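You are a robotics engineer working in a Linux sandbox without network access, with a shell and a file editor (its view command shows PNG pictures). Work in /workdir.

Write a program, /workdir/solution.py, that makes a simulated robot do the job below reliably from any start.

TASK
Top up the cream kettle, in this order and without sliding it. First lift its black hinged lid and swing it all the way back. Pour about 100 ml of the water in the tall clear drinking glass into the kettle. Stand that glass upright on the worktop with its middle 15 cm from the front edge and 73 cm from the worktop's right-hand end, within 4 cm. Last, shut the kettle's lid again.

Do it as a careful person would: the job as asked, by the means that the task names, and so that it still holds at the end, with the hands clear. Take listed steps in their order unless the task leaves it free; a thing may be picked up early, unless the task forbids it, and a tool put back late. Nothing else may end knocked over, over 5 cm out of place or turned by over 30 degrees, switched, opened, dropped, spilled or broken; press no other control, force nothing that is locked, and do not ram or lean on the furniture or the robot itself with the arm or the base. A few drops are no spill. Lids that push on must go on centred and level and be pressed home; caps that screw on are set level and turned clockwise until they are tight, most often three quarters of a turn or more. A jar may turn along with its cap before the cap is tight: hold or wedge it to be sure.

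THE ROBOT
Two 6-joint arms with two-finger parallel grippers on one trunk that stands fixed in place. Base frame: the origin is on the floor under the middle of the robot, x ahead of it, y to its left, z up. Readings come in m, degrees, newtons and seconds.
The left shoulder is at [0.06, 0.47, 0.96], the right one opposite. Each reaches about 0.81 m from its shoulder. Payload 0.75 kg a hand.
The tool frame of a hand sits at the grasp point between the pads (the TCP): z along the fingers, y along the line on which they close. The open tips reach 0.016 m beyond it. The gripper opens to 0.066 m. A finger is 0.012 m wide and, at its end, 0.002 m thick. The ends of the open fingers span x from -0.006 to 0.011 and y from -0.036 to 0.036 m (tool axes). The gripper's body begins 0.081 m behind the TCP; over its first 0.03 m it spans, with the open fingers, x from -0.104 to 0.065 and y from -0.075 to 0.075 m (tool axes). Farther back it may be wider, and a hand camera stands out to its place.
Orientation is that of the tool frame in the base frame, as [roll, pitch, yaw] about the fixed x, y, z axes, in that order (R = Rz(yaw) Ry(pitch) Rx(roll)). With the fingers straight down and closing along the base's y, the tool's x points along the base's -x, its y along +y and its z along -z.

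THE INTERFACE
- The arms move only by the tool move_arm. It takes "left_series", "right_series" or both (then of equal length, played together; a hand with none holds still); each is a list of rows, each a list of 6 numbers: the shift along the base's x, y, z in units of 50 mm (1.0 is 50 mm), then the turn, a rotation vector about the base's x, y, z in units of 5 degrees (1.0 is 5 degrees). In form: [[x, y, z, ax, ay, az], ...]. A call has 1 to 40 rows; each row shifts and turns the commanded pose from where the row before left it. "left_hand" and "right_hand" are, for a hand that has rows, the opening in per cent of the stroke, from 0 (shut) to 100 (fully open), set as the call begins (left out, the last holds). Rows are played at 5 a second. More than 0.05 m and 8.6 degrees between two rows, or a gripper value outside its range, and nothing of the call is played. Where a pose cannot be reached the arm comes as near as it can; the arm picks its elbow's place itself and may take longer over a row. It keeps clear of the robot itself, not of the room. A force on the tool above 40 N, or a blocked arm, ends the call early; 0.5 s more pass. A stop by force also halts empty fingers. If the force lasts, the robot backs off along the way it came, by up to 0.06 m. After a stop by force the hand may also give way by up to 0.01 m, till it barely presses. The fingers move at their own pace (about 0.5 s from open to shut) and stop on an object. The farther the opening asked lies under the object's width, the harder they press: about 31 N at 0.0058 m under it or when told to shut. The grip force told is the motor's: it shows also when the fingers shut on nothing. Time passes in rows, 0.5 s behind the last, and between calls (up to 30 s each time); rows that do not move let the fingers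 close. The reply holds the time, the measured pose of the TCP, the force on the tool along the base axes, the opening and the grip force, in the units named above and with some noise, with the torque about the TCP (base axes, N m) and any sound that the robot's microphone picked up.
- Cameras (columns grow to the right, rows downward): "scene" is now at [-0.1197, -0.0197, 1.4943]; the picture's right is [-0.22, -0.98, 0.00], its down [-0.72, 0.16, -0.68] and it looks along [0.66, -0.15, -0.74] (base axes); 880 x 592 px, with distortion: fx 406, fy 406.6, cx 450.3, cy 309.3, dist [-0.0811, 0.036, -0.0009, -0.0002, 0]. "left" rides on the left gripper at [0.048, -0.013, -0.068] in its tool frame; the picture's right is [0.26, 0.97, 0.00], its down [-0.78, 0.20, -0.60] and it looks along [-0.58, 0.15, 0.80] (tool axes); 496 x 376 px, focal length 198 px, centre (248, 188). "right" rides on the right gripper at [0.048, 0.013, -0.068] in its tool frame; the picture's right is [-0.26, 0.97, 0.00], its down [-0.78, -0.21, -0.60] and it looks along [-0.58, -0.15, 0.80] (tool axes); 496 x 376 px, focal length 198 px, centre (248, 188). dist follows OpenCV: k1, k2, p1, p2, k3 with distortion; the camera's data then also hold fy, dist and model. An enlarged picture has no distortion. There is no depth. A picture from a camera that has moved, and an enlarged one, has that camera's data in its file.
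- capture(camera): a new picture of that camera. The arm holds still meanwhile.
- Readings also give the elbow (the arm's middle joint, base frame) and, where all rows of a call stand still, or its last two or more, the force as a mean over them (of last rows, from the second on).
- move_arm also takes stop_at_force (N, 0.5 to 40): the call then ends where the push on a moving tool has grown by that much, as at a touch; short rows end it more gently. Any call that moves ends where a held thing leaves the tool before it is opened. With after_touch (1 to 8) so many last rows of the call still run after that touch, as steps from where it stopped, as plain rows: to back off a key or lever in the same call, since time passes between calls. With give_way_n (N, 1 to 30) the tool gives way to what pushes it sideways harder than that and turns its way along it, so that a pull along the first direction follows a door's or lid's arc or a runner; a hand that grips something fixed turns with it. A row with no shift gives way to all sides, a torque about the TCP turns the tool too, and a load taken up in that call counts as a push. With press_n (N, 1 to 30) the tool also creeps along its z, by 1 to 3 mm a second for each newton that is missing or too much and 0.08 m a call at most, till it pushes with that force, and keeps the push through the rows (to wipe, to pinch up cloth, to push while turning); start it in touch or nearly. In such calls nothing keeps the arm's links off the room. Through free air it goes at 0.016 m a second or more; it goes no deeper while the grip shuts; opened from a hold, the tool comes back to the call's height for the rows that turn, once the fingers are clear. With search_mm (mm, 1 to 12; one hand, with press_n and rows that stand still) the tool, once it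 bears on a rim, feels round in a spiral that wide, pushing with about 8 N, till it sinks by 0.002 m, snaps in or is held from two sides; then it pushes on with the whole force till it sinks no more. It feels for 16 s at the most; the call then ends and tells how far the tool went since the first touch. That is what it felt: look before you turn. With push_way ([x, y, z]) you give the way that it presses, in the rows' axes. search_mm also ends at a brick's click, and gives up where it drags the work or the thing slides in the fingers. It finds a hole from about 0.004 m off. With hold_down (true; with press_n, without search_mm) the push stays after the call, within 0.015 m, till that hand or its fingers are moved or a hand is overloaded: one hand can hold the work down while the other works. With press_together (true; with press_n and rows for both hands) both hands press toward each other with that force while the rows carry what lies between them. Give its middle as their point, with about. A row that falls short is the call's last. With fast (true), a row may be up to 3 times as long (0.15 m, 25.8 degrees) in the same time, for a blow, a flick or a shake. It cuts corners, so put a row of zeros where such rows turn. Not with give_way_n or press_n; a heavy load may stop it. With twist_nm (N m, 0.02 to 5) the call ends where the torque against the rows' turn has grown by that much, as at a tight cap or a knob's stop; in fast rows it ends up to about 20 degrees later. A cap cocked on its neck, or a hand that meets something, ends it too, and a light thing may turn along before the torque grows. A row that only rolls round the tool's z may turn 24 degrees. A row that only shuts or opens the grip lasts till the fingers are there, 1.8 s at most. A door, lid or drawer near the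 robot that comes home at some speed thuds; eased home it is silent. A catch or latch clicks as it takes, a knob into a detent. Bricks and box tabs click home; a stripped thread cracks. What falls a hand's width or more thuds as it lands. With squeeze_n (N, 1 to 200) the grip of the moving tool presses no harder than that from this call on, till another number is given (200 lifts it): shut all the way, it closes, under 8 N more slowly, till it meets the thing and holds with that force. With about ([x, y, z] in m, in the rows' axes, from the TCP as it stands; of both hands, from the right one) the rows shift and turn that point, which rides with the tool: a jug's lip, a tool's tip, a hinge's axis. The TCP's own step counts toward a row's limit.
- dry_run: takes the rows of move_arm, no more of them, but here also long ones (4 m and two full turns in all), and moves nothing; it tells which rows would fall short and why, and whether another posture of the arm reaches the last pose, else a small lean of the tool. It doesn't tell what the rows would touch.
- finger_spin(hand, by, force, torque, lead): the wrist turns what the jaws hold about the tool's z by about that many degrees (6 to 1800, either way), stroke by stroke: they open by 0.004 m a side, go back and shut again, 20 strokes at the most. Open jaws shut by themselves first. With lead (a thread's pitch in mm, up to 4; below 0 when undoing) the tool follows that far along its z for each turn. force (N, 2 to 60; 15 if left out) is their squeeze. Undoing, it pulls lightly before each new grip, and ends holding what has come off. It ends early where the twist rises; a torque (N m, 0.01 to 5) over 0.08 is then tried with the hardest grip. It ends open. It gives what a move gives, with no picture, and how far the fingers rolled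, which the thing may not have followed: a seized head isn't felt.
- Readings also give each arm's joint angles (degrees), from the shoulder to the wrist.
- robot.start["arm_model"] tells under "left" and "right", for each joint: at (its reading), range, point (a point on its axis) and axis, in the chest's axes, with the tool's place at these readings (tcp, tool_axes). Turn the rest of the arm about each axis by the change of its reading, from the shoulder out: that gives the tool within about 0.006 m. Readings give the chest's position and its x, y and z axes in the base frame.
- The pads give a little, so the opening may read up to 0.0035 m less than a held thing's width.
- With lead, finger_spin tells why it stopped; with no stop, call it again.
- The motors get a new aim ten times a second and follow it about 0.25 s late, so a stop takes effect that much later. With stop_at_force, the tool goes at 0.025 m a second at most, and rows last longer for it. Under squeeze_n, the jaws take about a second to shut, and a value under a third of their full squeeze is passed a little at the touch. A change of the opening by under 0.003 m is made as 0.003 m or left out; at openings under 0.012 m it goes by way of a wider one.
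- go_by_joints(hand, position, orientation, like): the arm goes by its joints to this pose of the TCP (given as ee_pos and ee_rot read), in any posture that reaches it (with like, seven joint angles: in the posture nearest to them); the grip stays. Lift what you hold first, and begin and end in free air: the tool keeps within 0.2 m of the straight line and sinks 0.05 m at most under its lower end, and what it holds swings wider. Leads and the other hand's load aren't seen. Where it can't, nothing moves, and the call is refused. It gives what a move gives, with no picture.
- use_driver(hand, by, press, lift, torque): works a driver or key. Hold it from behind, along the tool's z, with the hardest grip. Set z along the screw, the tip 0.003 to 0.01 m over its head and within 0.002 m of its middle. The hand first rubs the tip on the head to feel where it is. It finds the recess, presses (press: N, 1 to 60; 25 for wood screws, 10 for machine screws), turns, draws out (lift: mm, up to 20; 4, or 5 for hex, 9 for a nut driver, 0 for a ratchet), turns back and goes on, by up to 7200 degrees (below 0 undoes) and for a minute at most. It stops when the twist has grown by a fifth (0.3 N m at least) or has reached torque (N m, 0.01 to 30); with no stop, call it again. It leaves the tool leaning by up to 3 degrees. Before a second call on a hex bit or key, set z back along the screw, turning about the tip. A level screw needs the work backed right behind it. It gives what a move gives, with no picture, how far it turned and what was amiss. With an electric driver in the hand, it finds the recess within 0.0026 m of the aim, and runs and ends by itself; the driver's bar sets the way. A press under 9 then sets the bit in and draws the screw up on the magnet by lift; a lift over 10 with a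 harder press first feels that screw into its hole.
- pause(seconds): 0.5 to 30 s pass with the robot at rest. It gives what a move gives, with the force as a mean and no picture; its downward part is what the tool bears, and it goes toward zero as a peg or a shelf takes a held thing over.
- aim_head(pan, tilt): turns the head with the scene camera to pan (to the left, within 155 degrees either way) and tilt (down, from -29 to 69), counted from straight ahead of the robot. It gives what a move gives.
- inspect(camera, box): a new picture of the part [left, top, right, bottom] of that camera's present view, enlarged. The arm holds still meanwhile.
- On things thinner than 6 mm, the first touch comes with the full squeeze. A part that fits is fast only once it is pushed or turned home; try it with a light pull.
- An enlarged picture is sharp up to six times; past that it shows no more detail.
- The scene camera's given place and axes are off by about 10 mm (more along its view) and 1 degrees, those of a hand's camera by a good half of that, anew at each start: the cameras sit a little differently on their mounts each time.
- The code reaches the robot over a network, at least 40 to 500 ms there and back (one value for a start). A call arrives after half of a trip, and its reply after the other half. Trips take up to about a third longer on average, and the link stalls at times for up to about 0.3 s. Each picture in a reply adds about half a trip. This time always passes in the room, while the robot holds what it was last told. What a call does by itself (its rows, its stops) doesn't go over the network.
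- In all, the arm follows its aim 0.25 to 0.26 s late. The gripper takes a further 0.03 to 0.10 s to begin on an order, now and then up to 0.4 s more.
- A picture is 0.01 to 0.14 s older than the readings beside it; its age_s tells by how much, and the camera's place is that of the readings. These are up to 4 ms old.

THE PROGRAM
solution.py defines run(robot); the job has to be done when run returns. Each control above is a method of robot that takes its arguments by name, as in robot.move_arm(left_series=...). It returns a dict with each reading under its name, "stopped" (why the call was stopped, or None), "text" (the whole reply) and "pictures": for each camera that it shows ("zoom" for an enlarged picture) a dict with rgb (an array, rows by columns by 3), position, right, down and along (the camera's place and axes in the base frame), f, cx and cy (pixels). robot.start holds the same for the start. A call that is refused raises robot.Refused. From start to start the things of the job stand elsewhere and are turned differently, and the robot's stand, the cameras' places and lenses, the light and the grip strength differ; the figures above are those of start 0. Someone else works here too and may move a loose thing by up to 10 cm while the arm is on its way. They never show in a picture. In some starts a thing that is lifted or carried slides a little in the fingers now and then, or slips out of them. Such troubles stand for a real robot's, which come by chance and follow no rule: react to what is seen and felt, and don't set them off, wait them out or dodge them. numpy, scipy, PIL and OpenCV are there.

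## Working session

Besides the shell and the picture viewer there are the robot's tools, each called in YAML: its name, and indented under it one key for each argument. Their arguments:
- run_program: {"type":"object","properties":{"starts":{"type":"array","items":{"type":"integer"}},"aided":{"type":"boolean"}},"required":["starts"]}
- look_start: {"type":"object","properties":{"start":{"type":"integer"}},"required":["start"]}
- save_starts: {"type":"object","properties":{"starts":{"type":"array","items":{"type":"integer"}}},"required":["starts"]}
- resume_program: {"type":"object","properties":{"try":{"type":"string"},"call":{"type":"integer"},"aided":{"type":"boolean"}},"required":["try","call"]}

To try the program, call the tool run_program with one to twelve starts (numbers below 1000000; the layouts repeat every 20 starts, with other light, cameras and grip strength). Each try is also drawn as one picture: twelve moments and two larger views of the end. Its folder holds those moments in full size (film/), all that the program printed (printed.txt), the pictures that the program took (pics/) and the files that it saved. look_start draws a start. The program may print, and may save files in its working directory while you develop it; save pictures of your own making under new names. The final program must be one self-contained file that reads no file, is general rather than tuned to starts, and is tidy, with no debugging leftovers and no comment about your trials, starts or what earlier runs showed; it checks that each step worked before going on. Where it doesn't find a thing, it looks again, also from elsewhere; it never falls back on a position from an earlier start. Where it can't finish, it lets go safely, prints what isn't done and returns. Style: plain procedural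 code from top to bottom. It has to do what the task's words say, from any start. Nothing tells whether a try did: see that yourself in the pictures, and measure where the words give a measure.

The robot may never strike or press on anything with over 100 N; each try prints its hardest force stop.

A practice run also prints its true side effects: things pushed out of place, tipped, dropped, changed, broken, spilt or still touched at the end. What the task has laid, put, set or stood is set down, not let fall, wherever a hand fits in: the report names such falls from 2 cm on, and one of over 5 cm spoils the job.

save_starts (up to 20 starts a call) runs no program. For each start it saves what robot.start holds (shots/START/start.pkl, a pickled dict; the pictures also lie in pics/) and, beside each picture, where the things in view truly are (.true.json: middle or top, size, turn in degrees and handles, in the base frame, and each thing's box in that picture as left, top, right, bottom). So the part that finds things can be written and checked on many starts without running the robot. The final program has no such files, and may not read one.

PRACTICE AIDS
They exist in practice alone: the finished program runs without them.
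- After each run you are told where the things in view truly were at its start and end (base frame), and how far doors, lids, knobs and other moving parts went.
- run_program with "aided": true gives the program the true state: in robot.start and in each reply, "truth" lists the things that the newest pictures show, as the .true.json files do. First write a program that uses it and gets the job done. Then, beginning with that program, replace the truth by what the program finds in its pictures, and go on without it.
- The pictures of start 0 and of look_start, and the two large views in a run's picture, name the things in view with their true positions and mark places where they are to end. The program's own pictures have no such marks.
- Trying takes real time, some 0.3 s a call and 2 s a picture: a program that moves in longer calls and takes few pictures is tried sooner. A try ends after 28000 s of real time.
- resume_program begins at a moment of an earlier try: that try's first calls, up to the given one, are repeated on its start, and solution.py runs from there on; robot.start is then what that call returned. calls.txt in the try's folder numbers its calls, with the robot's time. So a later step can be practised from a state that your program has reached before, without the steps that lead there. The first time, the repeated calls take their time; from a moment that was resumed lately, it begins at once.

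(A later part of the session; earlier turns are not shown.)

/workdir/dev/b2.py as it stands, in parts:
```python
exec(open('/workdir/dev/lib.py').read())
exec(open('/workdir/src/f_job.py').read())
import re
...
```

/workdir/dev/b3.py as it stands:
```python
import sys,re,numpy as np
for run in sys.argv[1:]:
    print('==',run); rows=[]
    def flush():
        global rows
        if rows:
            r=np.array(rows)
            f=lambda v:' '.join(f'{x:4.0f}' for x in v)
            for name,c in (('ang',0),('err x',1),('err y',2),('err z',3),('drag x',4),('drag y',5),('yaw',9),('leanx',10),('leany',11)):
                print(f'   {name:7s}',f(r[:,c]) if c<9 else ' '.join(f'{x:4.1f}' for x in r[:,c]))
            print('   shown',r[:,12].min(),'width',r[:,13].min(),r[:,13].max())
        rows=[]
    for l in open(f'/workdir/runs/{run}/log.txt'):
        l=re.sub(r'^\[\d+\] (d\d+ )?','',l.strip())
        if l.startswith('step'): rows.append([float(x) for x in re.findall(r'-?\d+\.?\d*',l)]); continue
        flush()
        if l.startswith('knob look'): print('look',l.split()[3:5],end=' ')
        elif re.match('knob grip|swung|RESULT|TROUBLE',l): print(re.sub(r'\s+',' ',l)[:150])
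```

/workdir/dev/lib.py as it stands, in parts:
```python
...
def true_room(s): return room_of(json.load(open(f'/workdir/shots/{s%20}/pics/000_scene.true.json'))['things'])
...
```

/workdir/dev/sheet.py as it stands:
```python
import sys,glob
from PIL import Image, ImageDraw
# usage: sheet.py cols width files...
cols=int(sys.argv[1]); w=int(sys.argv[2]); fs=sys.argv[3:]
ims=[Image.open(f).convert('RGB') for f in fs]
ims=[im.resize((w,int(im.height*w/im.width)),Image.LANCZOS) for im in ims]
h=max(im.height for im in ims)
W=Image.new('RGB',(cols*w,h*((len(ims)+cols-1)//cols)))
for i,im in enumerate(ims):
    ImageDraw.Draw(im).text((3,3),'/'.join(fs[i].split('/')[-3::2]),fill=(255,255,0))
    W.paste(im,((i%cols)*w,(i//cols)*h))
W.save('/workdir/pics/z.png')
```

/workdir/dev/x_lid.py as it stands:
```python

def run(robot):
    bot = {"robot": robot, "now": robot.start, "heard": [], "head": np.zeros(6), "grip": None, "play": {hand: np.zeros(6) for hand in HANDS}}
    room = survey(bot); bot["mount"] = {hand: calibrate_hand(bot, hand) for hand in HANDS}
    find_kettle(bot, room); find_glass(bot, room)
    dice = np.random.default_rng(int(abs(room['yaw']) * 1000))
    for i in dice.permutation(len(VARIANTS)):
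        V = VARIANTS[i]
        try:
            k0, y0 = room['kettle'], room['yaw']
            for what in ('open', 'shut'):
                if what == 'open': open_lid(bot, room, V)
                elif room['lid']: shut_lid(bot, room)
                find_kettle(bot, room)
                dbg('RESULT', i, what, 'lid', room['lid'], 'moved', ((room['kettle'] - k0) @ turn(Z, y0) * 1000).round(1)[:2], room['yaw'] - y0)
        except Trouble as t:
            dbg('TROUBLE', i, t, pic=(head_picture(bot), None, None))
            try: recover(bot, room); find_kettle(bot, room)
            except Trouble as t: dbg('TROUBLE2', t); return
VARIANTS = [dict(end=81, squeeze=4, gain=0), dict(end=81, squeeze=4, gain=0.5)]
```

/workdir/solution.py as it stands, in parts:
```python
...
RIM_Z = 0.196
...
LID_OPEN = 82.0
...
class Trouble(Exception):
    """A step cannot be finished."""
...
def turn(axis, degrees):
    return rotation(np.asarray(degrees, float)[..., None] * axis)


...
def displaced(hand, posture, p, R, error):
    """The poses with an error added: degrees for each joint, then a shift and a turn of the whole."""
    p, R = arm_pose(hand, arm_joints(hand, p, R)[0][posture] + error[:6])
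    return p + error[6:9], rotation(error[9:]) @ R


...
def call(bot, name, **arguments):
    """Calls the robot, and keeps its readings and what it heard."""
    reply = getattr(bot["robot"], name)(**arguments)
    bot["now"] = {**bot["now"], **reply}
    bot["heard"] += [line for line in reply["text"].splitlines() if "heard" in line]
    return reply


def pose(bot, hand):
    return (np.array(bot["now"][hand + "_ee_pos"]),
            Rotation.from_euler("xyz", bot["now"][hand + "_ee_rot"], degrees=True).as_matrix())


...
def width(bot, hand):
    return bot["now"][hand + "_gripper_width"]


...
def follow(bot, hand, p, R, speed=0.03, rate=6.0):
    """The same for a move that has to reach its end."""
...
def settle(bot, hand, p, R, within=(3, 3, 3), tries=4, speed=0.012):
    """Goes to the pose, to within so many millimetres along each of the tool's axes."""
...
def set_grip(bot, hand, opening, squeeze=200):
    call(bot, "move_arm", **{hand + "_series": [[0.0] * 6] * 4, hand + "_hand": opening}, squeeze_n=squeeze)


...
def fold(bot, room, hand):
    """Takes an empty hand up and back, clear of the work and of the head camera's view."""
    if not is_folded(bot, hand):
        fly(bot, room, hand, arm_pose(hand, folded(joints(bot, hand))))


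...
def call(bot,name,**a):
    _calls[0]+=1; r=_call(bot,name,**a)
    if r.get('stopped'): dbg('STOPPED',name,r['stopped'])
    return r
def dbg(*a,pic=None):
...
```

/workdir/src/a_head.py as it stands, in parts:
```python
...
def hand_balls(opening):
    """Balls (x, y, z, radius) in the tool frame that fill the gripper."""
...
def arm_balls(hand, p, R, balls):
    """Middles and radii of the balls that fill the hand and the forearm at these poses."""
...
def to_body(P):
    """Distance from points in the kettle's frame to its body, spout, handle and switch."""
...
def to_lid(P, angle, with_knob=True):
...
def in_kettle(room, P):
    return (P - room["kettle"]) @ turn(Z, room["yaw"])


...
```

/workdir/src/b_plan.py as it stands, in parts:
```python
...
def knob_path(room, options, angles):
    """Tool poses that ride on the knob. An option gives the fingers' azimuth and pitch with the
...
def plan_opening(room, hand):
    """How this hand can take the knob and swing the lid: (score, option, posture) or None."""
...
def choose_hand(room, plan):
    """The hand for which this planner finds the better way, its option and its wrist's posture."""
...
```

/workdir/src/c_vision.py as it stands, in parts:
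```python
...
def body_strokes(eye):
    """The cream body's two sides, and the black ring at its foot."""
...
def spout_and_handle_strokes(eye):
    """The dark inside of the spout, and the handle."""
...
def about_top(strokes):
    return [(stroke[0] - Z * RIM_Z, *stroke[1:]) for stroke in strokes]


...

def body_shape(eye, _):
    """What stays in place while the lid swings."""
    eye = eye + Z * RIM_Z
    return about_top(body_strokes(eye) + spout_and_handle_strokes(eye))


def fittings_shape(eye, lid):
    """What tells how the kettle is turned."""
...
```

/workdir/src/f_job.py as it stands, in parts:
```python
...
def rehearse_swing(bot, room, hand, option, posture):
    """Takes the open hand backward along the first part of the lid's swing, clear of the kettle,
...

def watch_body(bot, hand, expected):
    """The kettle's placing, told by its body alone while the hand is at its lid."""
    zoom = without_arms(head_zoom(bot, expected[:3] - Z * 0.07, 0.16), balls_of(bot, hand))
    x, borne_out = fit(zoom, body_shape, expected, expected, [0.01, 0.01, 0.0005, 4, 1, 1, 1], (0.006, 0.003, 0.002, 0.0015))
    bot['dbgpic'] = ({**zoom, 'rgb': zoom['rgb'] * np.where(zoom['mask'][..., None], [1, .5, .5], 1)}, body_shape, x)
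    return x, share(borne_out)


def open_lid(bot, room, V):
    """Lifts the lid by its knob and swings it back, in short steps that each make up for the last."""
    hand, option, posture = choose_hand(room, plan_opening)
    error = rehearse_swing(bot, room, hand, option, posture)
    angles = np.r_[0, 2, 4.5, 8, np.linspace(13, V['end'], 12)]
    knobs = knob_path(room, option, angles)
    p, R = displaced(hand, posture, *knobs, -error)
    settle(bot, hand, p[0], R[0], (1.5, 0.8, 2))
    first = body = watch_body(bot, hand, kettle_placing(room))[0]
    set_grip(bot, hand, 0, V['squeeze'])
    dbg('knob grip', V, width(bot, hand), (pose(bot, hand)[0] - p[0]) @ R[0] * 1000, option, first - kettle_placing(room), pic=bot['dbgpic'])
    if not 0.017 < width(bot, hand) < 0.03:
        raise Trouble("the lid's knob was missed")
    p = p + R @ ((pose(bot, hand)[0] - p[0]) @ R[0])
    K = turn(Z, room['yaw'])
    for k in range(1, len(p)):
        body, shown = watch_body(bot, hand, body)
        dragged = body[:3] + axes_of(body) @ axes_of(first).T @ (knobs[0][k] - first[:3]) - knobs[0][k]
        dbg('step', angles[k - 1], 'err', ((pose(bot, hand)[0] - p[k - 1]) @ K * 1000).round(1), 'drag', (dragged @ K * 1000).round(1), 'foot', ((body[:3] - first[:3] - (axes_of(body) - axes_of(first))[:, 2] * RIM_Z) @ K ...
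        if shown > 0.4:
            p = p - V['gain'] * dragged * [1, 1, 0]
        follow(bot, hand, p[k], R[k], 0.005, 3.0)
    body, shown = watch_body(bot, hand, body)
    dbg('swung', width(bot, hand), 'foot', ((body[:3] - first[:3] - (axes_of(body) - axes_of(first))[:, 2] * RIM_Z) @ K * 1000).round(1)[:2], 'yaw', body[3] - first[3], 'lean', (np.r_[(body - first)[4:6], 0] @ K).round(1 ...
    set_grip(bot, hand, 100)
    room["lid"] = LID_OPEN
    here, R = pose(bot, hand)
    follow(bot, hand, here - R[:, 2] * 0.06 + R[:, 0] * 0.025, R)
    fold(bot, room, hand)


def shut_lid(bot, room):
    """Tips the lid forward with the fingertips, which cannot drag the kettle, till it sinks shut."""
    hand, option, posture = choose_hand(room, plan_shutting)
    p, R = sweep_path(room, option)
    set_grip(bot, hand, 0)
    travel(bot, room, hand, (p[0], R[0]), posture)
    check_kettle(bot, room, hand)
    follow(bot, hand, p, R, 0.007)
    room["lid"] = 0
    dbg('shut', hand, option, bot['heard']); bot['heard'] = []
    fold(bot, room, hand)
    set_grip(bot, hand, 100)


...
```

View /workdir/pics/z.png

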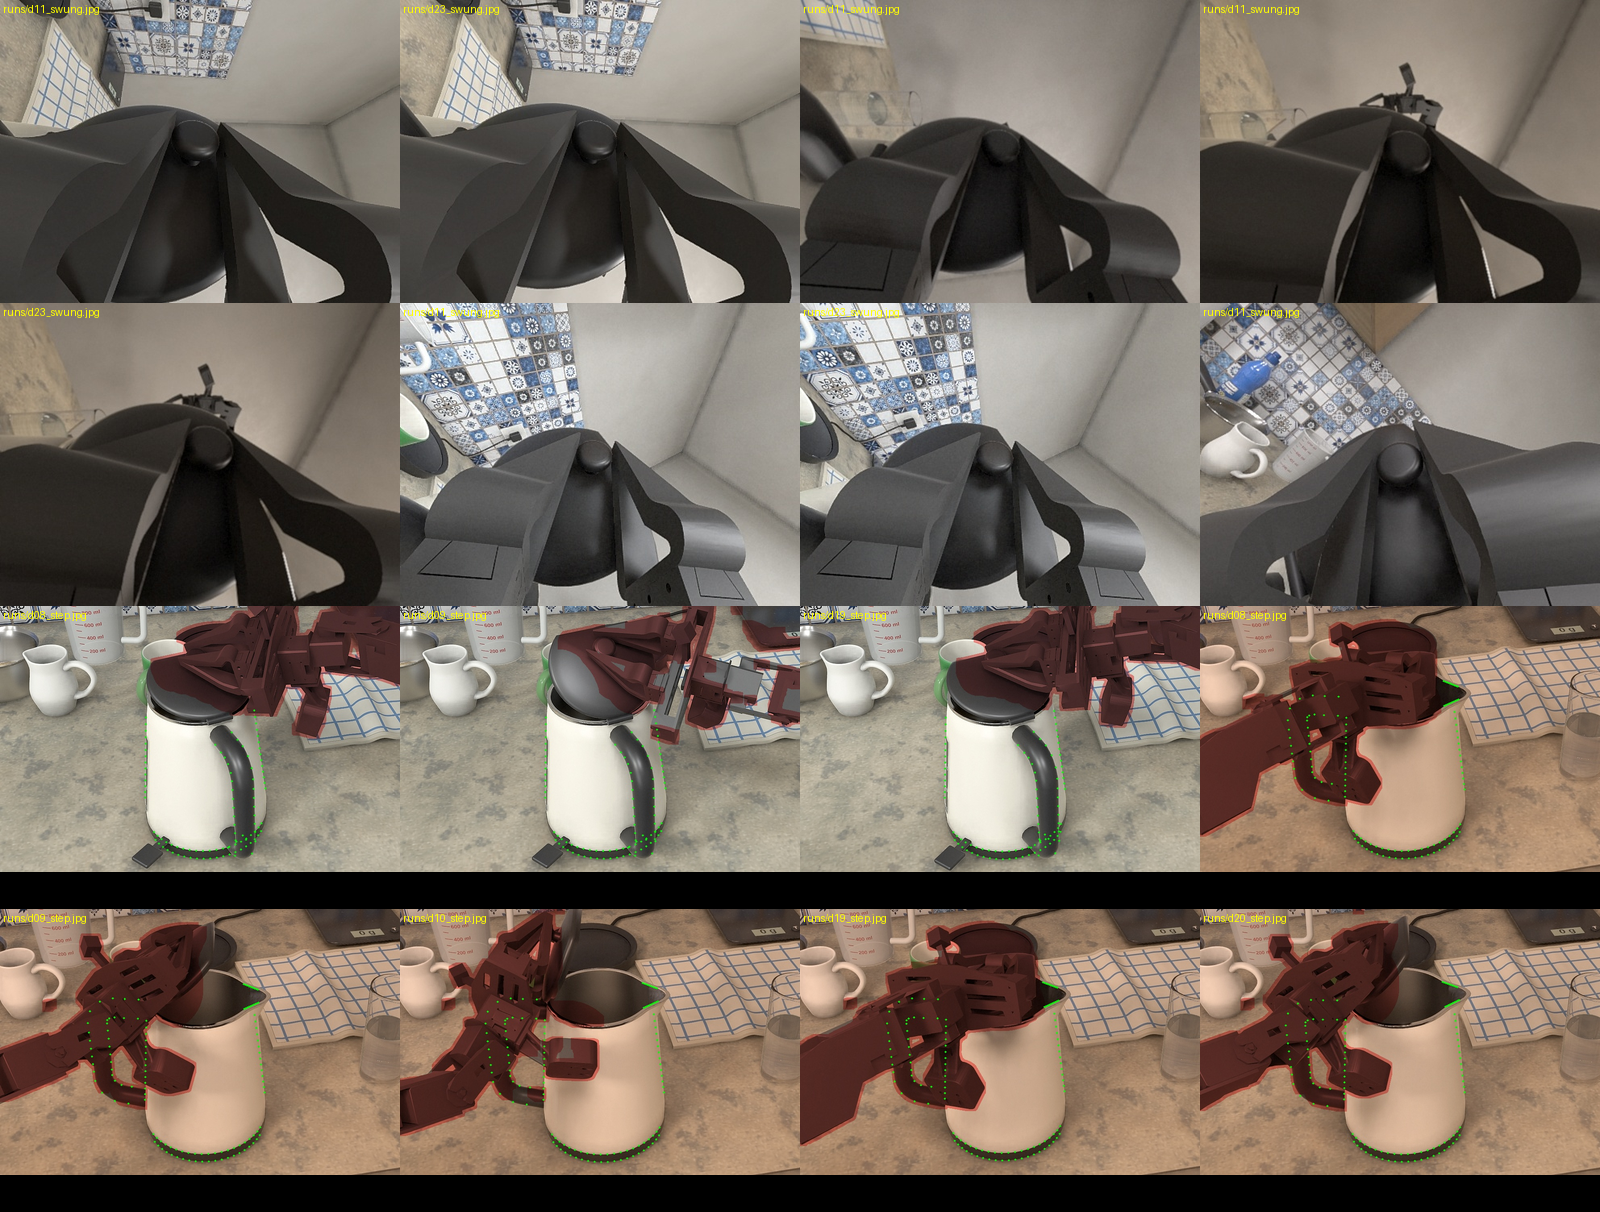

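```bash
cd /workdir; cat > dev/b4.py <<'EOF'
exec(open('/workdir/dev/lib.py').read())
for s in range(20):
    room=true_room(s); hand,opt,post=choose_hand(room,plan_opening)
    ang=np.linspace(0,82,12); p,R=knob_path(room,opt,ang)
    P,r=arm_balls(hand,p,R,hand_balls(.021)); K=in_kettle(room,P)
    b=(to_body(K)-r)*1000; l=(to_lid(K,ang[:,None],False)-r)*1000
    print(s,hand,'yaw',room['yaw'],opt.round(3),'off hinge',round((opt[0]-room['yaw']+360)%180-90),'body',b.min(1).round().astype(int),'ball',b.min(0).argmin(),'lid',l.min().round(1), 'score',round(plan_opening(room,hand)[0],1))
EOF
python3 dev/b4.py
```

```text
0 left yaw 68.0 [-30.214  13.      0.008] off hinge -8 body [10 16 21 26 31 35 38 42 45 47 49 51] ball 20 lid 4.0 score 13.3
1 right yaw -70.0 [-3.933 16.     0.002] off hinge -24 body [12 21 31 38 44 49 54 57 60 62 63 64] ball 8 lid 4.6 score 21.1
2 right yaw -24.0 [95.836 20.     0.002] off hinge 30 body [15 19 22 24 26 29 30 29 27 25 23 19] ball 8 lid 4.2 score 24.2
3 right yaw -165.0 [69.481 20.     0.002] off hinge -36 body [15 18 21 23 25 24 20 18 16 14 14  9] ball 29 lid 4.3 score 24.2
4 left yaw 27.0 [-81.244  20.      0.002] off hinge -18 body [15 20 24 27 31 34 36 38 41 42 41 38] ball 20 lid 4.1 score 24.2
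5 right yaw -107.0 [13.272 20.     0.002] off hinge 30 body [15 19 22 24 26 28 30 28 26 24 22 18] ball 8 lid 4.2 score 24.2
6 left yaw 21.0 [-78.659  13.      0.008] off hinge -10 body [10 15 21 25 30 34 37 41 43 46 48 50] ball 20 lid 4.0 score -4.3
7 left yaw 92.0 [-30.86   20.      0.002] off hinge -33 body [15 18 21 23 26 27 25 23 21 20 18 14] ball 29 lid 4.3 score 24.2
8 left yaw 20.0 [-81.094  13.      0.008] off hinge -11 body [10 15 20 25 29 33 36 40 42 45 47 48] ball 20 lid 3.9 score 15.5
9 left yaw 19.0 [-86.052  16.      0.002] off hinge -15 body [11 16 21 25 28 32 35 37 40 42 43 44] ball 20 lid 4.2 score 23.0
10 right yaw 133.0 [15.219 20.     0.002] off hinge -28 body [15 19 22 25 27 29 31 33 31 29 26 22] ball 20 lid 4.2 score 24.2
11 right yaw -104.0 [20.563 20.     0.002] off hinge 35 body [15 18 21 23 25 25 22 19 17 16 16 11] ball 33 lid 4.3 score 20.6
12 left yaw 79.0 [-34.785  13.      0.008] off hinge -24 body [10 14 17 20 23 26 29 31 33 34 36 36] ball 20 lid 3.5 score 4.0
13 left yaw -156.0 [-89.078  20.      0.002] off hinge -23 body [15 23 31 37 44 49 53 57 60 61 63 64] ball 8 lid 3.8 score 23.1
14 left yaw 96.0 [-29.929  16.      0.002] off hinge -36 body [11 14 17 19 21 20 18 16 15 14 12  8] ball 29 lid 3.6 score 20.0
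15 left yaw 104.0 [-24.071  16.      0.008] off hinge -38 body [13 15 18 19 21 20 17 16 15 15 12  8] ball 29 lid 6.2 score 16.3
16 left yaw -142.0 [-26.603  20.      0.002] off hinge 25 body [15 19 22 25 28 30 32 34 35 34 30 27] ball 8 lid 4.2 score 24.2
17 right yaw 135.0 [12.668 20.     0.002] off hinge -32 body [15 18 21 24 26 28 26 24 22 21 19 15] ball 29 lid 4.3 score 24.2
18 left yaw 68.0 [-8.629 16.     0.002] off hinge 13 body [11 20 28 35 42 48 53 58 61 63 64 65] ball 20 lid 4.6 score 21.8
19 right yaw -95.0 [14.268 20.     0.002] off hinge 19 body [15 20 24 27 30 33 36 38 40 41 40 37] ball 8 lid 4.1 score 24.2
```

```bash
cd /workdir; python3 - <<'EOF'
def sub(f,a,b):
    s=open(f).read(); assert s.count(a)==1,(f,a,s.count(a)); open(f,'w').write(s.replace(a,b))
sub('src/c_vision.py','''def body_shape(eye, _):
    """What stays in place while the lid swings."""
    eye = eye + Z * RIM_Z
    return about_top(body_strokes(eye) + spout_and_handle_strokes(eye))


''','')
s=open('src/f_job.py').read()
a=s.index('def watch_body'); b=s.index('def shut_lid')
s=s[:a]+'''def open_lid(bot, room, V):
    """Lifts the lid by its knob and swings it back, in short steps that each make up for the last."""
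    hand, option, posture = choose_hand(room, plan_opening)
    error = rehearse_swing(bot, room, hand, option, posture)
    angles = np.r_[0, 2.5, 5, 9, np.linspace(15, V['end'], 10)]
    p, R = displaced(hand, posture, *knob_path(room, option, angles), -error)
    settle(bot, hand, p[0], R[0], (1.5, 0.8, 2))
    set_grip(bot, hand, 0, V['squeeze'])
    dbg('knob grip', V, width(bot, hand), (pose(bot, hand)[0] - p[0]) @ R[0] * 1000, option)
    if not 0.017 < width(bot, hand) < 0.03:
        raise Trouble("the lid's knob was missed")
    p = p + R @ ((pose(bot, hand)[0] - p[0]) @ R[0])
    K = turn(Z, room['yaw']); errs = []
    try:
        for k in range(1, len(p)):
            follow(bot, hand, p[k], R[k], 0.005, 3.0)
            errs.append(np.r_[(pose(bot, hand)[0] - p[k]) @ K @ turn(Y, angles[k]), width(bot, hand)] * 1000)
            if k in (4, 8): dbg('mid', pic=(call(bot, "capture", camera=hand)["pictures"][hand], None, None))
    finally:
        e = np.array(errs).reshape(-1, 4).round().astype(int)
        dbg('swung', 'in', e[:, 0], 'side', e[:, 1], 'on', e[:, 2], 'w', e[:, 3], pic=(call(bot, "capture", camera=hand)["pictures"][hand], None, None))
    set_grip(bot, hand, 100)
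    room["lid"] = LID_OPEN
    here, R = pose(bot, hand)
    follow(bot, hand, here - R[:, 2] * 0.06 + R[:, 0] * 0.025, R)
    fold(bot, room, hand)


'''+s[b:]
open('src/f_job.py','w').write(s)
sub('dev/x_lid.py',"[dict(end=81, squeeze=4, gain=0), dict(end=81, squeeze=4, gain=0.5)]","[dict(end=81, squeeze=8), dict(end=81, squeeze=16), dict(end=80, squeeze=200)]")
EOF
cat src/[a-z]_*.py dev/x_lid.py > solution.py; python3 -m py_compile solution.py
```

```text
(no output)
```

run_program:
  starts: [63,72,77,74,71,62]

```text
start 63: the program ran to its end; ended at 226 s after 136 calls; force stops 0; side effects: none; picture: runs/019_start63/film.png
truly, at the start (base frame, m): kettle lid middle [0.498, -0.052, 1.109], turned to -0.0 degrees (shut 0.0, open 82.0); tall glass middle [0.461, -0.372, 0.985], turned -24.0 degrees; kettle middle [0.471, -0.059, 1.008], turned -165.0 degrees; deep worktop top [0.72, 0.12, 0.91], turned -90.0 degrees
truly, at the end (base frame, m): kettle lid middle [0.499, -0.047, 1.109], turned to -0.0 degrees (shut 0.0, open 82.0); tall glass middle [0.461, -0.372, 0.985], turned -24.0 degrees; kettle middle [0.471, -0.054, 1.008], turned -164.0 degrees; deep worktop top [0.72, 0.12, 0.91], turned -90.0 degrees
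truly, parts that move: kettle lid turns from 0 (shut) to 82 (open) degrees: -0 at the start, -0 to 82 on the way, -0 at the end; kettle switch turns from 0 (shut) to 14 (open) degrees: -0 at the start, -0 to -0 on the way, 0 at the end; tea drawer slides from 0 (shut) to 400 (open) mm: 0 at the start, 0 to 0 on the way, 0 at the end

start 72: the program ran to its end; ended at 277 s after 135 calls; force stops 0; side effects: none; picture: runs/019_start72/film.png
truly, at the start (base frame, m): kettle lid middle [0.486, -0.086, 1.109], turned to -0.0 degrees (shut 0.0, open 82.0); tall glass middle [0.527, -0.349, 0.985], turned 56.0 degrees; kettle middle [0.492, -0.058, 1.008], turned 79.0 degrees; deep worktop top [0.72, 0.12, 0.91], turned -90.0 degrees
truly, at the end (base frame, m): kettle lid middle [0.487, -0.086, 1.109], turned to -0.0 degrees (shut 0.0, open 82.0); tall glass middle [0.527, -0.349, 0.985], turned 56.0 degrees; kettle middle [0.493, -0.058, 1.008], turned 80.0 degrees; deep worktop top [0.72, 0.12, 0.91], turned -90.0 degrees
truly, parts that move: kettle lid turns from 0 (shut) to 82 (open) degrees: -0 at the start, -0 to 82 on the way, -0 at the end; tea drawer slides from 0 (shut) to 400 (open) mm: 0 at the start, 0 to 0 on the way, 0 at the end; kettle switch turns from 0 (shut) to 14 (open) degrees: 0 at the start, 0 to 0 on the way, 0 at the end

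start 77: the program ran to its end; ended at 263 s after 138 calls; force stops 0; side effects: none; picture: runs/019_start77/film.png
truly, at the start (base frame, m): kettle lid middle [0.551, -0.072, 1.109], turned to -0.0 degrees (shut 0.0, open 82.0); tall glass middle [0.479, -0.24, 0.985], turned -89.0 degrees; kettle middle [0.532, -0.052, 1.008], turned 135.0 degrees; deep worktop top [0.72, 0.12, 0.91], turned -90.0 degrees
truly, at the end (base frame, m): kettle lid middle [0.549, -0.072, 1.109], turned to -0.0 degrees (shut 0.0, open 82.0); tall glass middle [0.479, -0.24, 0.985], turned -89.0 degrees; kettle middle [0.529, -0.052, 1.008], turned 137.0 degrees; deep worktop top [0.72, 0.12, 0.91], turned -90.0 degrees
truly, parts that move: kettle lid turns from 0 (shut) to 82 (open) degrees: -0 at the start, -0 to 82 on the way, -0 at the end; kettle switch turns from 0 (shut) to 14 (open) degrees: -0 at the start, -0 to -0 on the way, 0 at the end; tea drawer slides from 0 (shut) to 400 (open) mm: 0 at the start, 0 to 0 on the way, 0 at the end

start 74: the program ran to its end; ended at 279 s after 134 calls; force stops 0; side effects: none; picture: runs/019_start74/film.png
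truly, at the start (base frame, m): kettle lid middle [0.47, -0.05, 1.109], turned to -0.0 degrees (shut 0.0, open 82.0); tall glass middle [0.437, -0.324, 0.985], turned 154.0 degrees; kettle middle [0.468, -0.022, 1.008], turned 96.0 degrees; deep worktop top [0.67, 0.17, 0.91], turned -90.0 degrees; dirty teaspoon middle [0.6, 0.39, 0.917], turned -78.0 degrees
truly, at the end (base frame, m): kettle lid middle [0.471, -0.049, 1.109], turned to -0.0 degrees (shut 0.0, open 82.0); tall glass middle [0.437, -0.324, 0.985], turned 154.0 degrees; kettle middle [0.467, -0.022, 1.008], turned 100.0 degrees; deep worktop top [0.67, 0.17, 0.91], turned -90.0 degrees
truly, parts that move: kettle lid turns from 0 (shut) to 82 (open) degrees: -0 at the start, -0 to 82 on the way, -0 at the end; tea drawer slides from 0 (shut) to 400 (open) mm: 0 at the start, 0 to 0 on the way, 0 at the end; kettle switch turns from 0 (shut) to 14 (open) degrees: 0 at the start, 0 to 0 on the way, 0 at the end

start 71: the program ran to its end; ended at 240 s after 134 calls; force stops 0; side effects: none; picture: runs/019_start71/film.png
truly, at the start (base frame, m): kettle lid middle [0.429, 0.046, 1.109], turned to -0.0 degrees (shut 0.0, open 82.0); tall glass middle [0.396, -0.256, 0.985], turned 114.0 degrees; kettle middle [0.421, 0.019, 1.008], turned -104.0 degrees; deep worktop top [0.62, 0.17, 0.91], turned -90.0 degrees; dirty teaspoon middle [0.55, 0.39, 0.917], turned -78.0 degrees; dirty cereal bowl middle [0.652, 0.532, 0.95], turned -90.0 degrees; dirty side plate middle [0.655, 0.535, 0.92], turned -50.0 degrees; dirty mug middle [0.665, 0.375, 0.957], turned -140.0 degrees; dish towel middle [0.645, -0.322, 0.914], its own corners [[0.511, -0.16, 0.913],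 [0.521, -0.494, 0.913], [0.779, -0.483, 0.913], [0.767, -0.149, 0.914]], 99% lying open; cutlery drawer middle [0.443, 0.584, 0.748], slid to 0.0 (shut 0.0, open 0.4)
truly, at the end (base frame, m): kettle lid middle [0.43, 0.044, 1.109], turned to -0.0 degrees (shut 0.0, open 82.0); tall glass middle [0.396, -0.256, 0.985], turned 114.0 degrees; kettle middle [0.421, 0.017, 1.008], turned -106.0 degrees; deep worktop top [0.62, 0.17, 0.91], turned -90.0 degrees
truly, parts that move: kettle lid turns from 0 (shut) to 82 (open) degrees: -0 at the start, -0 to 82 on the way, -0 at the end; cutlery drawer slides from 0 (shut) to 400 (open) mm: 0 at the start, 0 to 0 on the way, 0 at the end; kettle switch turns from 0 (shut) to 14 (open) degrees: -0 at the start, -0 to -0 on the way, 0 at the end; tea drawer slides from 0 (shut) to 400 (open) mm: 0 at the start, 0 to 0 on the way, 0 at the end

start 62: the program ran to its end; ended at 228 s after 134 calls; force stops 0; side effects: none; picture: runs/019_start62/film.png
truly, at the start (base frame, m): kettle lid middle [0.423, 0.02, 1.109], turned to -0.0 degrees (shut 0.0, open 82.0); tall glass middle [0.411, -0.327, 0.985], turned -132.0 degrees; kettle middle [0.449, 0.008, 1.008], turned -24.0 degrees; deep worktop top [0.62, 0.17, 0.91], turned -90.0 degrees; dirty teaspoon middle [0.55, 0.39, 0.917], turned -78.0 degrees; dirty cereal bowl middle [0.652, 0.532, 0.95], turned -90.0 degrees; dirty side plate middle [0.655, 0.535, 0.92], turned -50.0 degrees; dirty mug middle [0.665, 0.375, 0.957], turned -140.0 degrees; dish towel middle [0.645, -0.322, 0.914], its own corners [[0.511, -0.16, 0.913], [0.521, -0.494, 0.913], [0.779, -0.483, 0.913], [0.767, -0.149, 0.914]], 99% lying open; cutlery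 drawer middle [0.443, 0.584, 0.748], slid to 0.0 (shut 0.0, open 0.4)
truly, at the end (base frame, m): kettle lid middle [0.425, 0.019, 1.109], turned to -0.0 degrees (shut 0.0, open 82.0); tall glass middle [0.411, -0.327, 0.985], turned -132.0 degrees; kettle middle [0.45, 0.007, 1.008], turned -25.0 degrees; deep worktop top [0.62, 0.17, 0.91], turned -90.0 degrees; dirty teaspoon middle [0.55, 0.39, 0.917], turned -78.0 degrees; dirty cereal bowl middle [0.652, 0.532, 0.95], turned -90.0 degrees; dirty side plate middle [0.655, 0.535, 0.92], turned -50.0 degrees; dirty mug middle [0.665, 0.375, 0.957], turned -140.0 degrees; cutlery drawer middle [0.443, 0.584, 0.748], slid to 0.0 (shut 0.0, open 0.4)
truly, parts that move: kettle lid turns from 0 (shut) to 82 (open) degrees: -0 at the start, -0 to 82 on the way, -0 at the end; cutlery drawer slides from 0 (shut) to 400 (open) mm: 0 at the start, 0 to 0 on the way, 0 at the end; kettle switch turns from 0 (shut) to 14 (open) degrees: -0 at the start, -0 to -0 on the way, 0 at the end; tea drawer slides from 0 (shut) to 400 (open) mm: 0 at the start, 0 to 0 on the way, 0 at the end
```

```bash
cd /workdir; python3 dev/b3.py 019_start{63,72,77,74,71,62} | sed -e "s/.*knob grip {'end'://" -e 's/ in \[.*\] on/ on/' | grep -v 'RESULT . open lid 8[12]' | cut -c1-140; grep -h 'kettle check' runs/019_*/log.txt | awk '{print $(NF-1),$NF}' | xargs
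```

```text
== 019_start63
 81, 'squeeze': 8} 0.022 [ 4.2473 1.0251 -1.677 ] [69.1845 20. 0.002 ]
swung on [-4 -5 -5 -2 -2 -1 -1 1] w [22 22 22 22 22 22 22 22]
TROUBLE 0 the right arm was stopped: stopped in row 6 (right hand): the held thing left the tool; the commanded pose is now the measured one
 80, 'squeeze': 200} 0.023 [ 1.8834 0.9254 -1.1305] [69.2569 20. 0.002 ]
swung on [-2 -3 -3 -2 -2 -1 -1 0 0 2 0 -1 -1] w [23 23 22 22 22 22 22 22 22 
RESULT 2 shut lid 0 moved [-2.6 -2.6] 0.993
 81, 'squeeze': 16} 0.023 [ 2.1894 1.4279 -0.9524] [73.3549 20. 0.002 ]
swung on [-3 -5 -3 0 -1 0 -1 -2 -2 -1 1 0 0] w [23 23 22 22 22 22 22 22 22 
RESULT 1 shut lid 0 moved [ 1.4 -1.7] -0.007
== 019_start72
 81, 'squeeze': 16} 0.022 [ 1.8039 -0.6092 0.1228] [-38.4768 16. 0.002 ]
swung on [-3 -4 -4 -3 -3 -1 -1 1 1 1 2 2 1] w [21 21 21 21 21 21 21 21 21
RESULT 1 shut lid 0 moved [ 0.2 -0.6] 0.079
 81, 'squeeze': 8} 0.021 [ 3.7206 -1.0077 0.1006] [-38.4333 16. 0.002 ]
swung on [-4 -7 -5 -2 2 2 2 2 2 1 3 2 0] w [21 21 21 21 21 21 21 21 21 21 
RESULT 0 shut lid 0 moved [0.8 0.2] 0.776
 80, 'squeeze': 200} 0.023 [ 1.9814 -0.6259 -0.331 ] [-34.3949 16. 0.008 ]
swung on [-2 -1 0 0 -1 0 -1 0 -1 0 0 -1 -1] w [23 23 23 23 23 23 23 23 23 22 22 22
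RESULT 2 shut lid 0 moved [-0.8 -1. ] 0.273
== 019_start77
 81, 'squeeze': 16} 0.021 [0.2939 1.6804 2.0277] [12.5821 20. 0.002 ]
swung on [-1 -1 0 -1 0 1 0 1 0 0 -1 -2 -1] w [21 21 21 21 21 21 21 21 21 20 21 20
RESULT 1 shut lid 0 moved [-0.1 0.6] 0.127
 80, 'squeeze': 200} 0.022 [ 4.0068 1.5255 -1.3567] [12.5627 20. 0.002 ]
swung on [-4 0 0 1 1 -1 -1 -1 -1 -2 -1 -2 -1] w [22 22 22 21 21 21 21 21 21 
RESULT 2 shut lid 0 moved [ 0.7 -0.3] 1.004
 81, 'squeeze': 8} 0.022 [0.1724 1.5947 1.0775] [16.6315 20. 0.002 ]
swung on [-4 1 0 1 0 0 -1 0 -1 -1 -3 -2 -2] w [21 21 21 21 21 21 21 21 21 21 21
RESULT 0 shut lid 0 moved [1.5 1.4] 0.95
== 019_start74
 81, 'squeeze': 16} 0.022 [2.1042 0.2818 0.0191] [-29.7681 16. 0.002 ]
swung on [-3 -6 -4 -4 -1 1 0 0 1 2 0 0 0] w [22 22 22 22 22 22 22 22 22 2
RESULT 1 shut lid 0 moved [0.7 1.1] 2.07
 81, 'squeeze': 8} 0.023 [1.43 0.1227 0.6814] [-29.8156 16. 0.008 ]
swung on [-4 -6 -4 -3 1 3 2 1 2 2 0 0 0] w [24 23 23 23 23 23 23 23 23 2
RESULT 0 shut lid 0 moved [-1.3 -0.4] 0.58
 80, 'squeeze': 200} 0.023 [0.0483 0.1891 0.3521] [-25.8365 16. 0.008 ]
swung on [-4 -3 -2 -2 -3 -2 -1 0 0 2 1 0 0] w [23 23 23 23 23 23 23 23 23 23 23
RESULT 2 shut lid 0 moved [ 0.8 -1.9] 1.266
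== 019_start71
 80, 'squeeze': 200} 0.022 [ 1.6232 -0.081 0.474 ] [20.4159 20. 0.002 ]
swung on [-3 -2 -2 -3 -3 -2 -1 -1 -2 -1 1 -1 -1] w [22 22 22 22 21 21 21 21 21 
RESULT 2 shut lid 0 moved [-0.3 0.1] -1.828
 81, 'squeeze': 8} 0.021 [ 0.7715 -1.9823 2.3691] [-6.5055 16. 0.002 ]
swung on [-1 0 0 1 0 1 -1 1 -1 0 -1 0 -1] w [21 21 21 21 21 21 21 21 21 20 21 20 21]
RESULT 0 shut lid 0 moved [0.3 1. ] -0.359
 81, 'squeeze': 16} 0.021 [-0.9276 -2.7061 0.9749] [-6.4788 16. 0.002 ]
swung on [-1 0 0 -1 -1 -1 0 0 0 0 0 -1 -1] w [21 21 21 21 21 21 21 20 20 20 20 20 20]
RESULT 1 shut lid 0 moved [1.2 0.2] 0.2
== 019_start62
 81, 'squeeze': 8} 0.023 [ 0.5963 -0.2488 0.3263] [95.4619 20. 0.002 ]
swung on [-1 2 0 0 0 -1 -1 -1 -1 0 1 0 -3] w [23 22 22 22 22 22 22 22 22 22 22 22 21]
RESULT 0 shut lid 0 moved [ 1. -1.2] -1.144
 80, 'squeeze': 200} 0.022 [ 1.4093 -0.3208 -0.53 ] [95.3459 20. 0.002 ]
swung on [ 0 1 0 -1 0 -1 -1 0 -1 -1 -1 -1 -1] w [22 22 22 22 22 22 22 22 22 22 22 22 2
RESULT 2 shut lid 0 moved [0.7 0.6] -0.117
 81, 'squeeze': 16} 0.021 [ 5.2709 -0.725 -1.6814] [95.2954 20. 0.002 ]
swung on [ 1 1 0 -1 1 0 1 0 -1 -3 -2 -2 -2] w [21 21 21 21 21 21 21 20 20 20 20 20 20]
RESULT 1 shut lid 0 moved [0.2 0.5] 0.142
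0.861 0.767 0.863 0.781 0.878 0.828 0.705 0.538 0.696 0.538 0.86 0.61 0.885 0.649 0.883 0.703 0.788 0.548 0.788 0.548 0.812 0.595 0.785 0.452 0.794 0.476 0.783 0.357 0.661 0.357 0.692 0.357 0.71 0.357
```

```bash
cd /workdir; for s in 62 77 63; do grep 'knob grip' runs/019_start$s/log.txt | cut -d']' -f1 | tr -d '[' | while read n; do for k in 4 3 2 1; do grep "^\[$((n-k))\]" runs/019_start$s/moves.txt | cut -c1-170; done; grep "^\[$n\] knob grip" runs/019_start$s/log.txt | cut -c1-90; done; done
```

```text
[18] right d 18 err [-0.6 -0.1 -2.2] q [35. 20. 66.] dq [  2.7  -3.    2.1 -10.1  -4.4  -6.9] qerr [-0.07  0.52 -0.76 -0.53  1.11  0.65] F 12 spare 70
[20] right d 53 err [-4.  -2.   4.4] q [39. 23. 68.] dq [ 4.   3.9  1.2  2.2 -6.7 -3.8] qerr [ 0.14 -1.17  1.14  0.15 -0.37 -0.6 ] F 4 spare 71
[21] right d 6 err [-0.6  0.2  1.2] q [39. 24. 67.] dq [-0.1  1.2 -1.1 -0.2  0.4  0.6] qerr [ 0.05 -0.15  0.16  0.24 -0.15 -0.42] F 19 spare 71
[22] knob grip {'end': 81, 'squeeze': 8} 0.023 [ 0.5963 -0.2488  0.3263] [95.4619 20.     
[58] right d 17 err [0.1 0.3 0.8] q [35. 20. 66.] dq [  2.7  -3.3   2.5 -10.   -4.7  -7.1] qerr [-0.12  0.58 -1.08 -0.08  1.03 -0.06] F 21 spare 71
[60] right d 55 err [-5.2 -1.4  2.6] q [39. 23. 69.] dq [ 4.   3.9  1.6  1.8 -6.7 -3.1] qerr [ 0.28 -1.15  1.34  0.08 -0.39 -0.48] F 4 spare 72
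[61] right d 6 err [-0.2 -0.3  1.4] q [39. 24. 68.] dq [-0.3  1.1 -1.3 -0.1  0.4  0.5] qerr [-0.03 -0.05 -0.16 -0.07  0.15 -0.11] F 19 spare 72
[62] knob grip {'end': 80, 'squeeze': 200} 0.022 [ 1.4093 -0.3208 -0.53  ] [95.3459 20.   
[101] right d 54 err [-3.1 -1.8  3.3] q [39. 23. 68.] dq [ 4.   4.   1.   1.6 -6.5 -3. ] qerr [ 0.08 -0.85  0.71 -0.09 -0.08 -0.16] F 4 spare 71
[102] right d 5 err [-0.3  0.9  2.6] q [39. 24. 67.] dq [-0.1  0.8 -0.7  0.1  0.1  0.2] qerr [ 0.11  0.08 -0.66 -0.43  0.12  0.75] F 20 spare 71
[103] right d 3 err [ 0.5  0.6 -6.9] q [39. 24. 69.] dq [-0.1 -0.1  0.7  0.4 -0.1 -0.7] qerr [ 0.1   0.07  1.1   0.43 -0.76 -1.03] F 21 spare 71
[104] right d 7 err [0.1 0.3 1.5] q [39. 24. 67.] dq [-0.1 -0.1 -1.1 -0.4  0.8  1. ] qerr [ 0.04 -0.01 -0.25 -0.13 -0.04  0.33] F 7 spare 71
[105] knob grip {'end': 81, 'squeeze': 16} 0.021 [ 5.2709 -0.725  -1.6814] [95.2954 20.   
[18] right d 15 err [-1.4 -1.5  0.7] q [50. 15. 74.] dq [-3.  -0.  -3.3 18.   1.6 -4. ] qerr [ 0.25 -0.1   0.   -0.46 -0.9   1.01] F 7 spare 87
[20] right d 55 err [-2.9 -3.4  5.4] q [48. 21. 71.] dq [-2.9  7.  -3.1 -2.   4.7  2.1] qerr [ 0.05 -1.01  0.67 -0.09 -0.24  0.48] F 18 spare 79
[21] right d 7 err [ 0.3 -0.3 -1.1] q [47. 22. 71.] dq [-0.   1.  -0.7  0.1  0.2 -0.5] qerr [-0.13 -0.13  0.48 -0.25  0.58  0.34] F 18 spare 79
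[22] knob grip {'end': 81, 'squeeze': 16} 0.021 [0.2939 1.6804 2.0277] [12.5821 20.      0
[62] right d 54 err [-4.  -3.8  4.4] q [48. 21. 72.] dq [-3.1  6.2 -2.  -1.9  5.6  2.3] qerr [ 0.17 -1.22  1.34 -1.03 -0.12  1.62] F 19 spare 79
[63] right d 7 err [ 0.9 -0.   1.3] q [47. 22. 70.] dq [-0.2  1.2 -1.3  1.   0.1 -1.6] qerr [-0.21 -0.   -0.34  0.9   0.24 -0.99] F 20 spare 79
[64] right d 2 err [ 0.4 -0.2 -2.8] q [47. 22. 71.] dq [ 0.2  0.   0.3 -0.9 -0.2  1. ] qerr [-0.12  0.06  0.28  0.18  0.27 -0.17] F 6 spare 79
[65] right d 3 err [-0.3  0.7  4.2] q [48. 22. 70.] dq [ 0.1 -0.1 -0.3 -0.2 -0.3  0.2] qerr [ 0.24  0.04 -0.45 -0.81 -0.44  0.87] F 16 spare 79
[66] knob grip {'end': 80, 'squeeze': 200} 0.022 [ 4.0068  1.5255 -1.3567] [12.5627 20.   
[104] right d 17 err [-0.  -1.5  0.1] q [49. 14. 75.] dq [-3.4 -0.2 -2.6 18.5  2.4 -4.1] qerr [ 0.14  0.1  -0.24 -0.34 -0.92  0.79] F 7 spare 93
[106] right d 54 err [-1.5 -4.6  5. ] q [46. 20. 73.] dq [-2.6  6.9 -2.8 -2.2  5.2  2.3] qerr [-0.32 -1.07  0.76  0.52  0.31 -0.45] F 16 spare 85
[107] right d 7 err [-0.3 -0.2 -0.9] q [46. 21. 73.] dq [ 0.3  1.1 -0.8 -0.5 -0.3  0.5] qerr [ 0.09 -0.06  0.47 -1.14  0.16  1.31] F 19 spare 85
[108] knob grip {'end': 81, 'squeeze': 8} 0.022 [0.1724 1.5947 1.0775] [16.6315 20.      0
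[26] right d 53 err [-0.1 -2.1  1.8] q [32. 20. 73.] dq [ 2.9  6.5 -2.4  2.4 -4.2 -3.7] qerr [-0.2  -0.23 -0.13 -0.53  0.45  0.54] F 21 spare 85
[27] right d 3 err [-0.2  1.   1.4] q [32. 21. 73.] dq [ 0.2  0.2  0.1  0.5 -0.4 -0.5] qerr [ 0.05  0.01 -0.    0.67 -0.14 -0.81] F 9 spare 85
[28] right d 2 err [-0.1 -0.4 -3.5] q [32. 21. 73.] dq [-0.1 -0.   0.  -0.7  0.1  0.8] qerr [ 0.08  0.04  0.17 -0.89 -0.06  0.73] F 7 spare 85
[29] right d 3 err [-0.7  0.9 -0.3] q [32. 21. 73.] dq [-0.1 -0.  -0.2  0.9  0.1 -0.7] qerr [ 0.06  0.02  0.15  0.52 -0.05 -0.24] F 7 spare 85
[30] knob grip {'end': 81, 'squeeze': 8} 0.022 [ 4.2473  1.0251 -1.677 ] [69.1845 20.     
[62] right d 21 err [0.3 0.  1. ] q [30. 14. 75.] dq [ -1.4   5.1 -10.7 -19.2   9.3  29.6] qerr [-0.12  0.09 -0.14  0.53  0.18 -0.44] F 22 spare 92
[64] right d 54 err [-1.  -0.7  1.7] q [33. 20. 73.] dq [ 2.9  6.6 -2.5  2.3 -4.2 -3.2] qerr [ 0.1  -0.38  0.15 -0.63 -0.18  0.96] F 19 spare 85
[65] knob grip {'end': 80, 'squeeze': 200} 0.023 [ 1.8834  0.9254 -1.1305] [69.2569 20.   
[103] right d 21 err [-0.5 -0.4  0.6] q [28. 17. 71.] dq [ -1.3   5.6 -11.  -15.7   9.1  26.4] qerr [-0.02 -0.2   0.29  0.23 -0.15 -0.39] F 22 spare 81
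[105] right d 54 err [ 0.  -0.9  0.6] q [31. 23. 69.] dq [ 3.1  6.5 -2.6  1.8 -4.1 -2.6] qerr [-0.17 -0.03  0.05  0.42  0.27 -0.24] F 22 spare 75
[106] knob grip {'end': 81, 'squeeze': 16} 0.023 [ 2.1894  1.4279 -0.9524] [73.3549 20.   
```

```bash
cd /workdir; grep -h 'kettle check' runs/018_*/log.txt | awk '{print $(NF-1),$NF}' | xargs; python3 dev/sheet.py 4 400 runs/017_start73/d12*.jpg $(for s in 60 66 69 75; do ls runs/018_start$s/*check.jpg | head -1; done) $(for s in 62 71 74; do ls runs/019_start$s/*check.jpg | head -1; done)
```

```text
0.796 0.667 0.801 0.69 0.837 0.632 0.843 0.714 0.856 0.767 0.839 0.714 0.856 0.762 0.717 0.357
```

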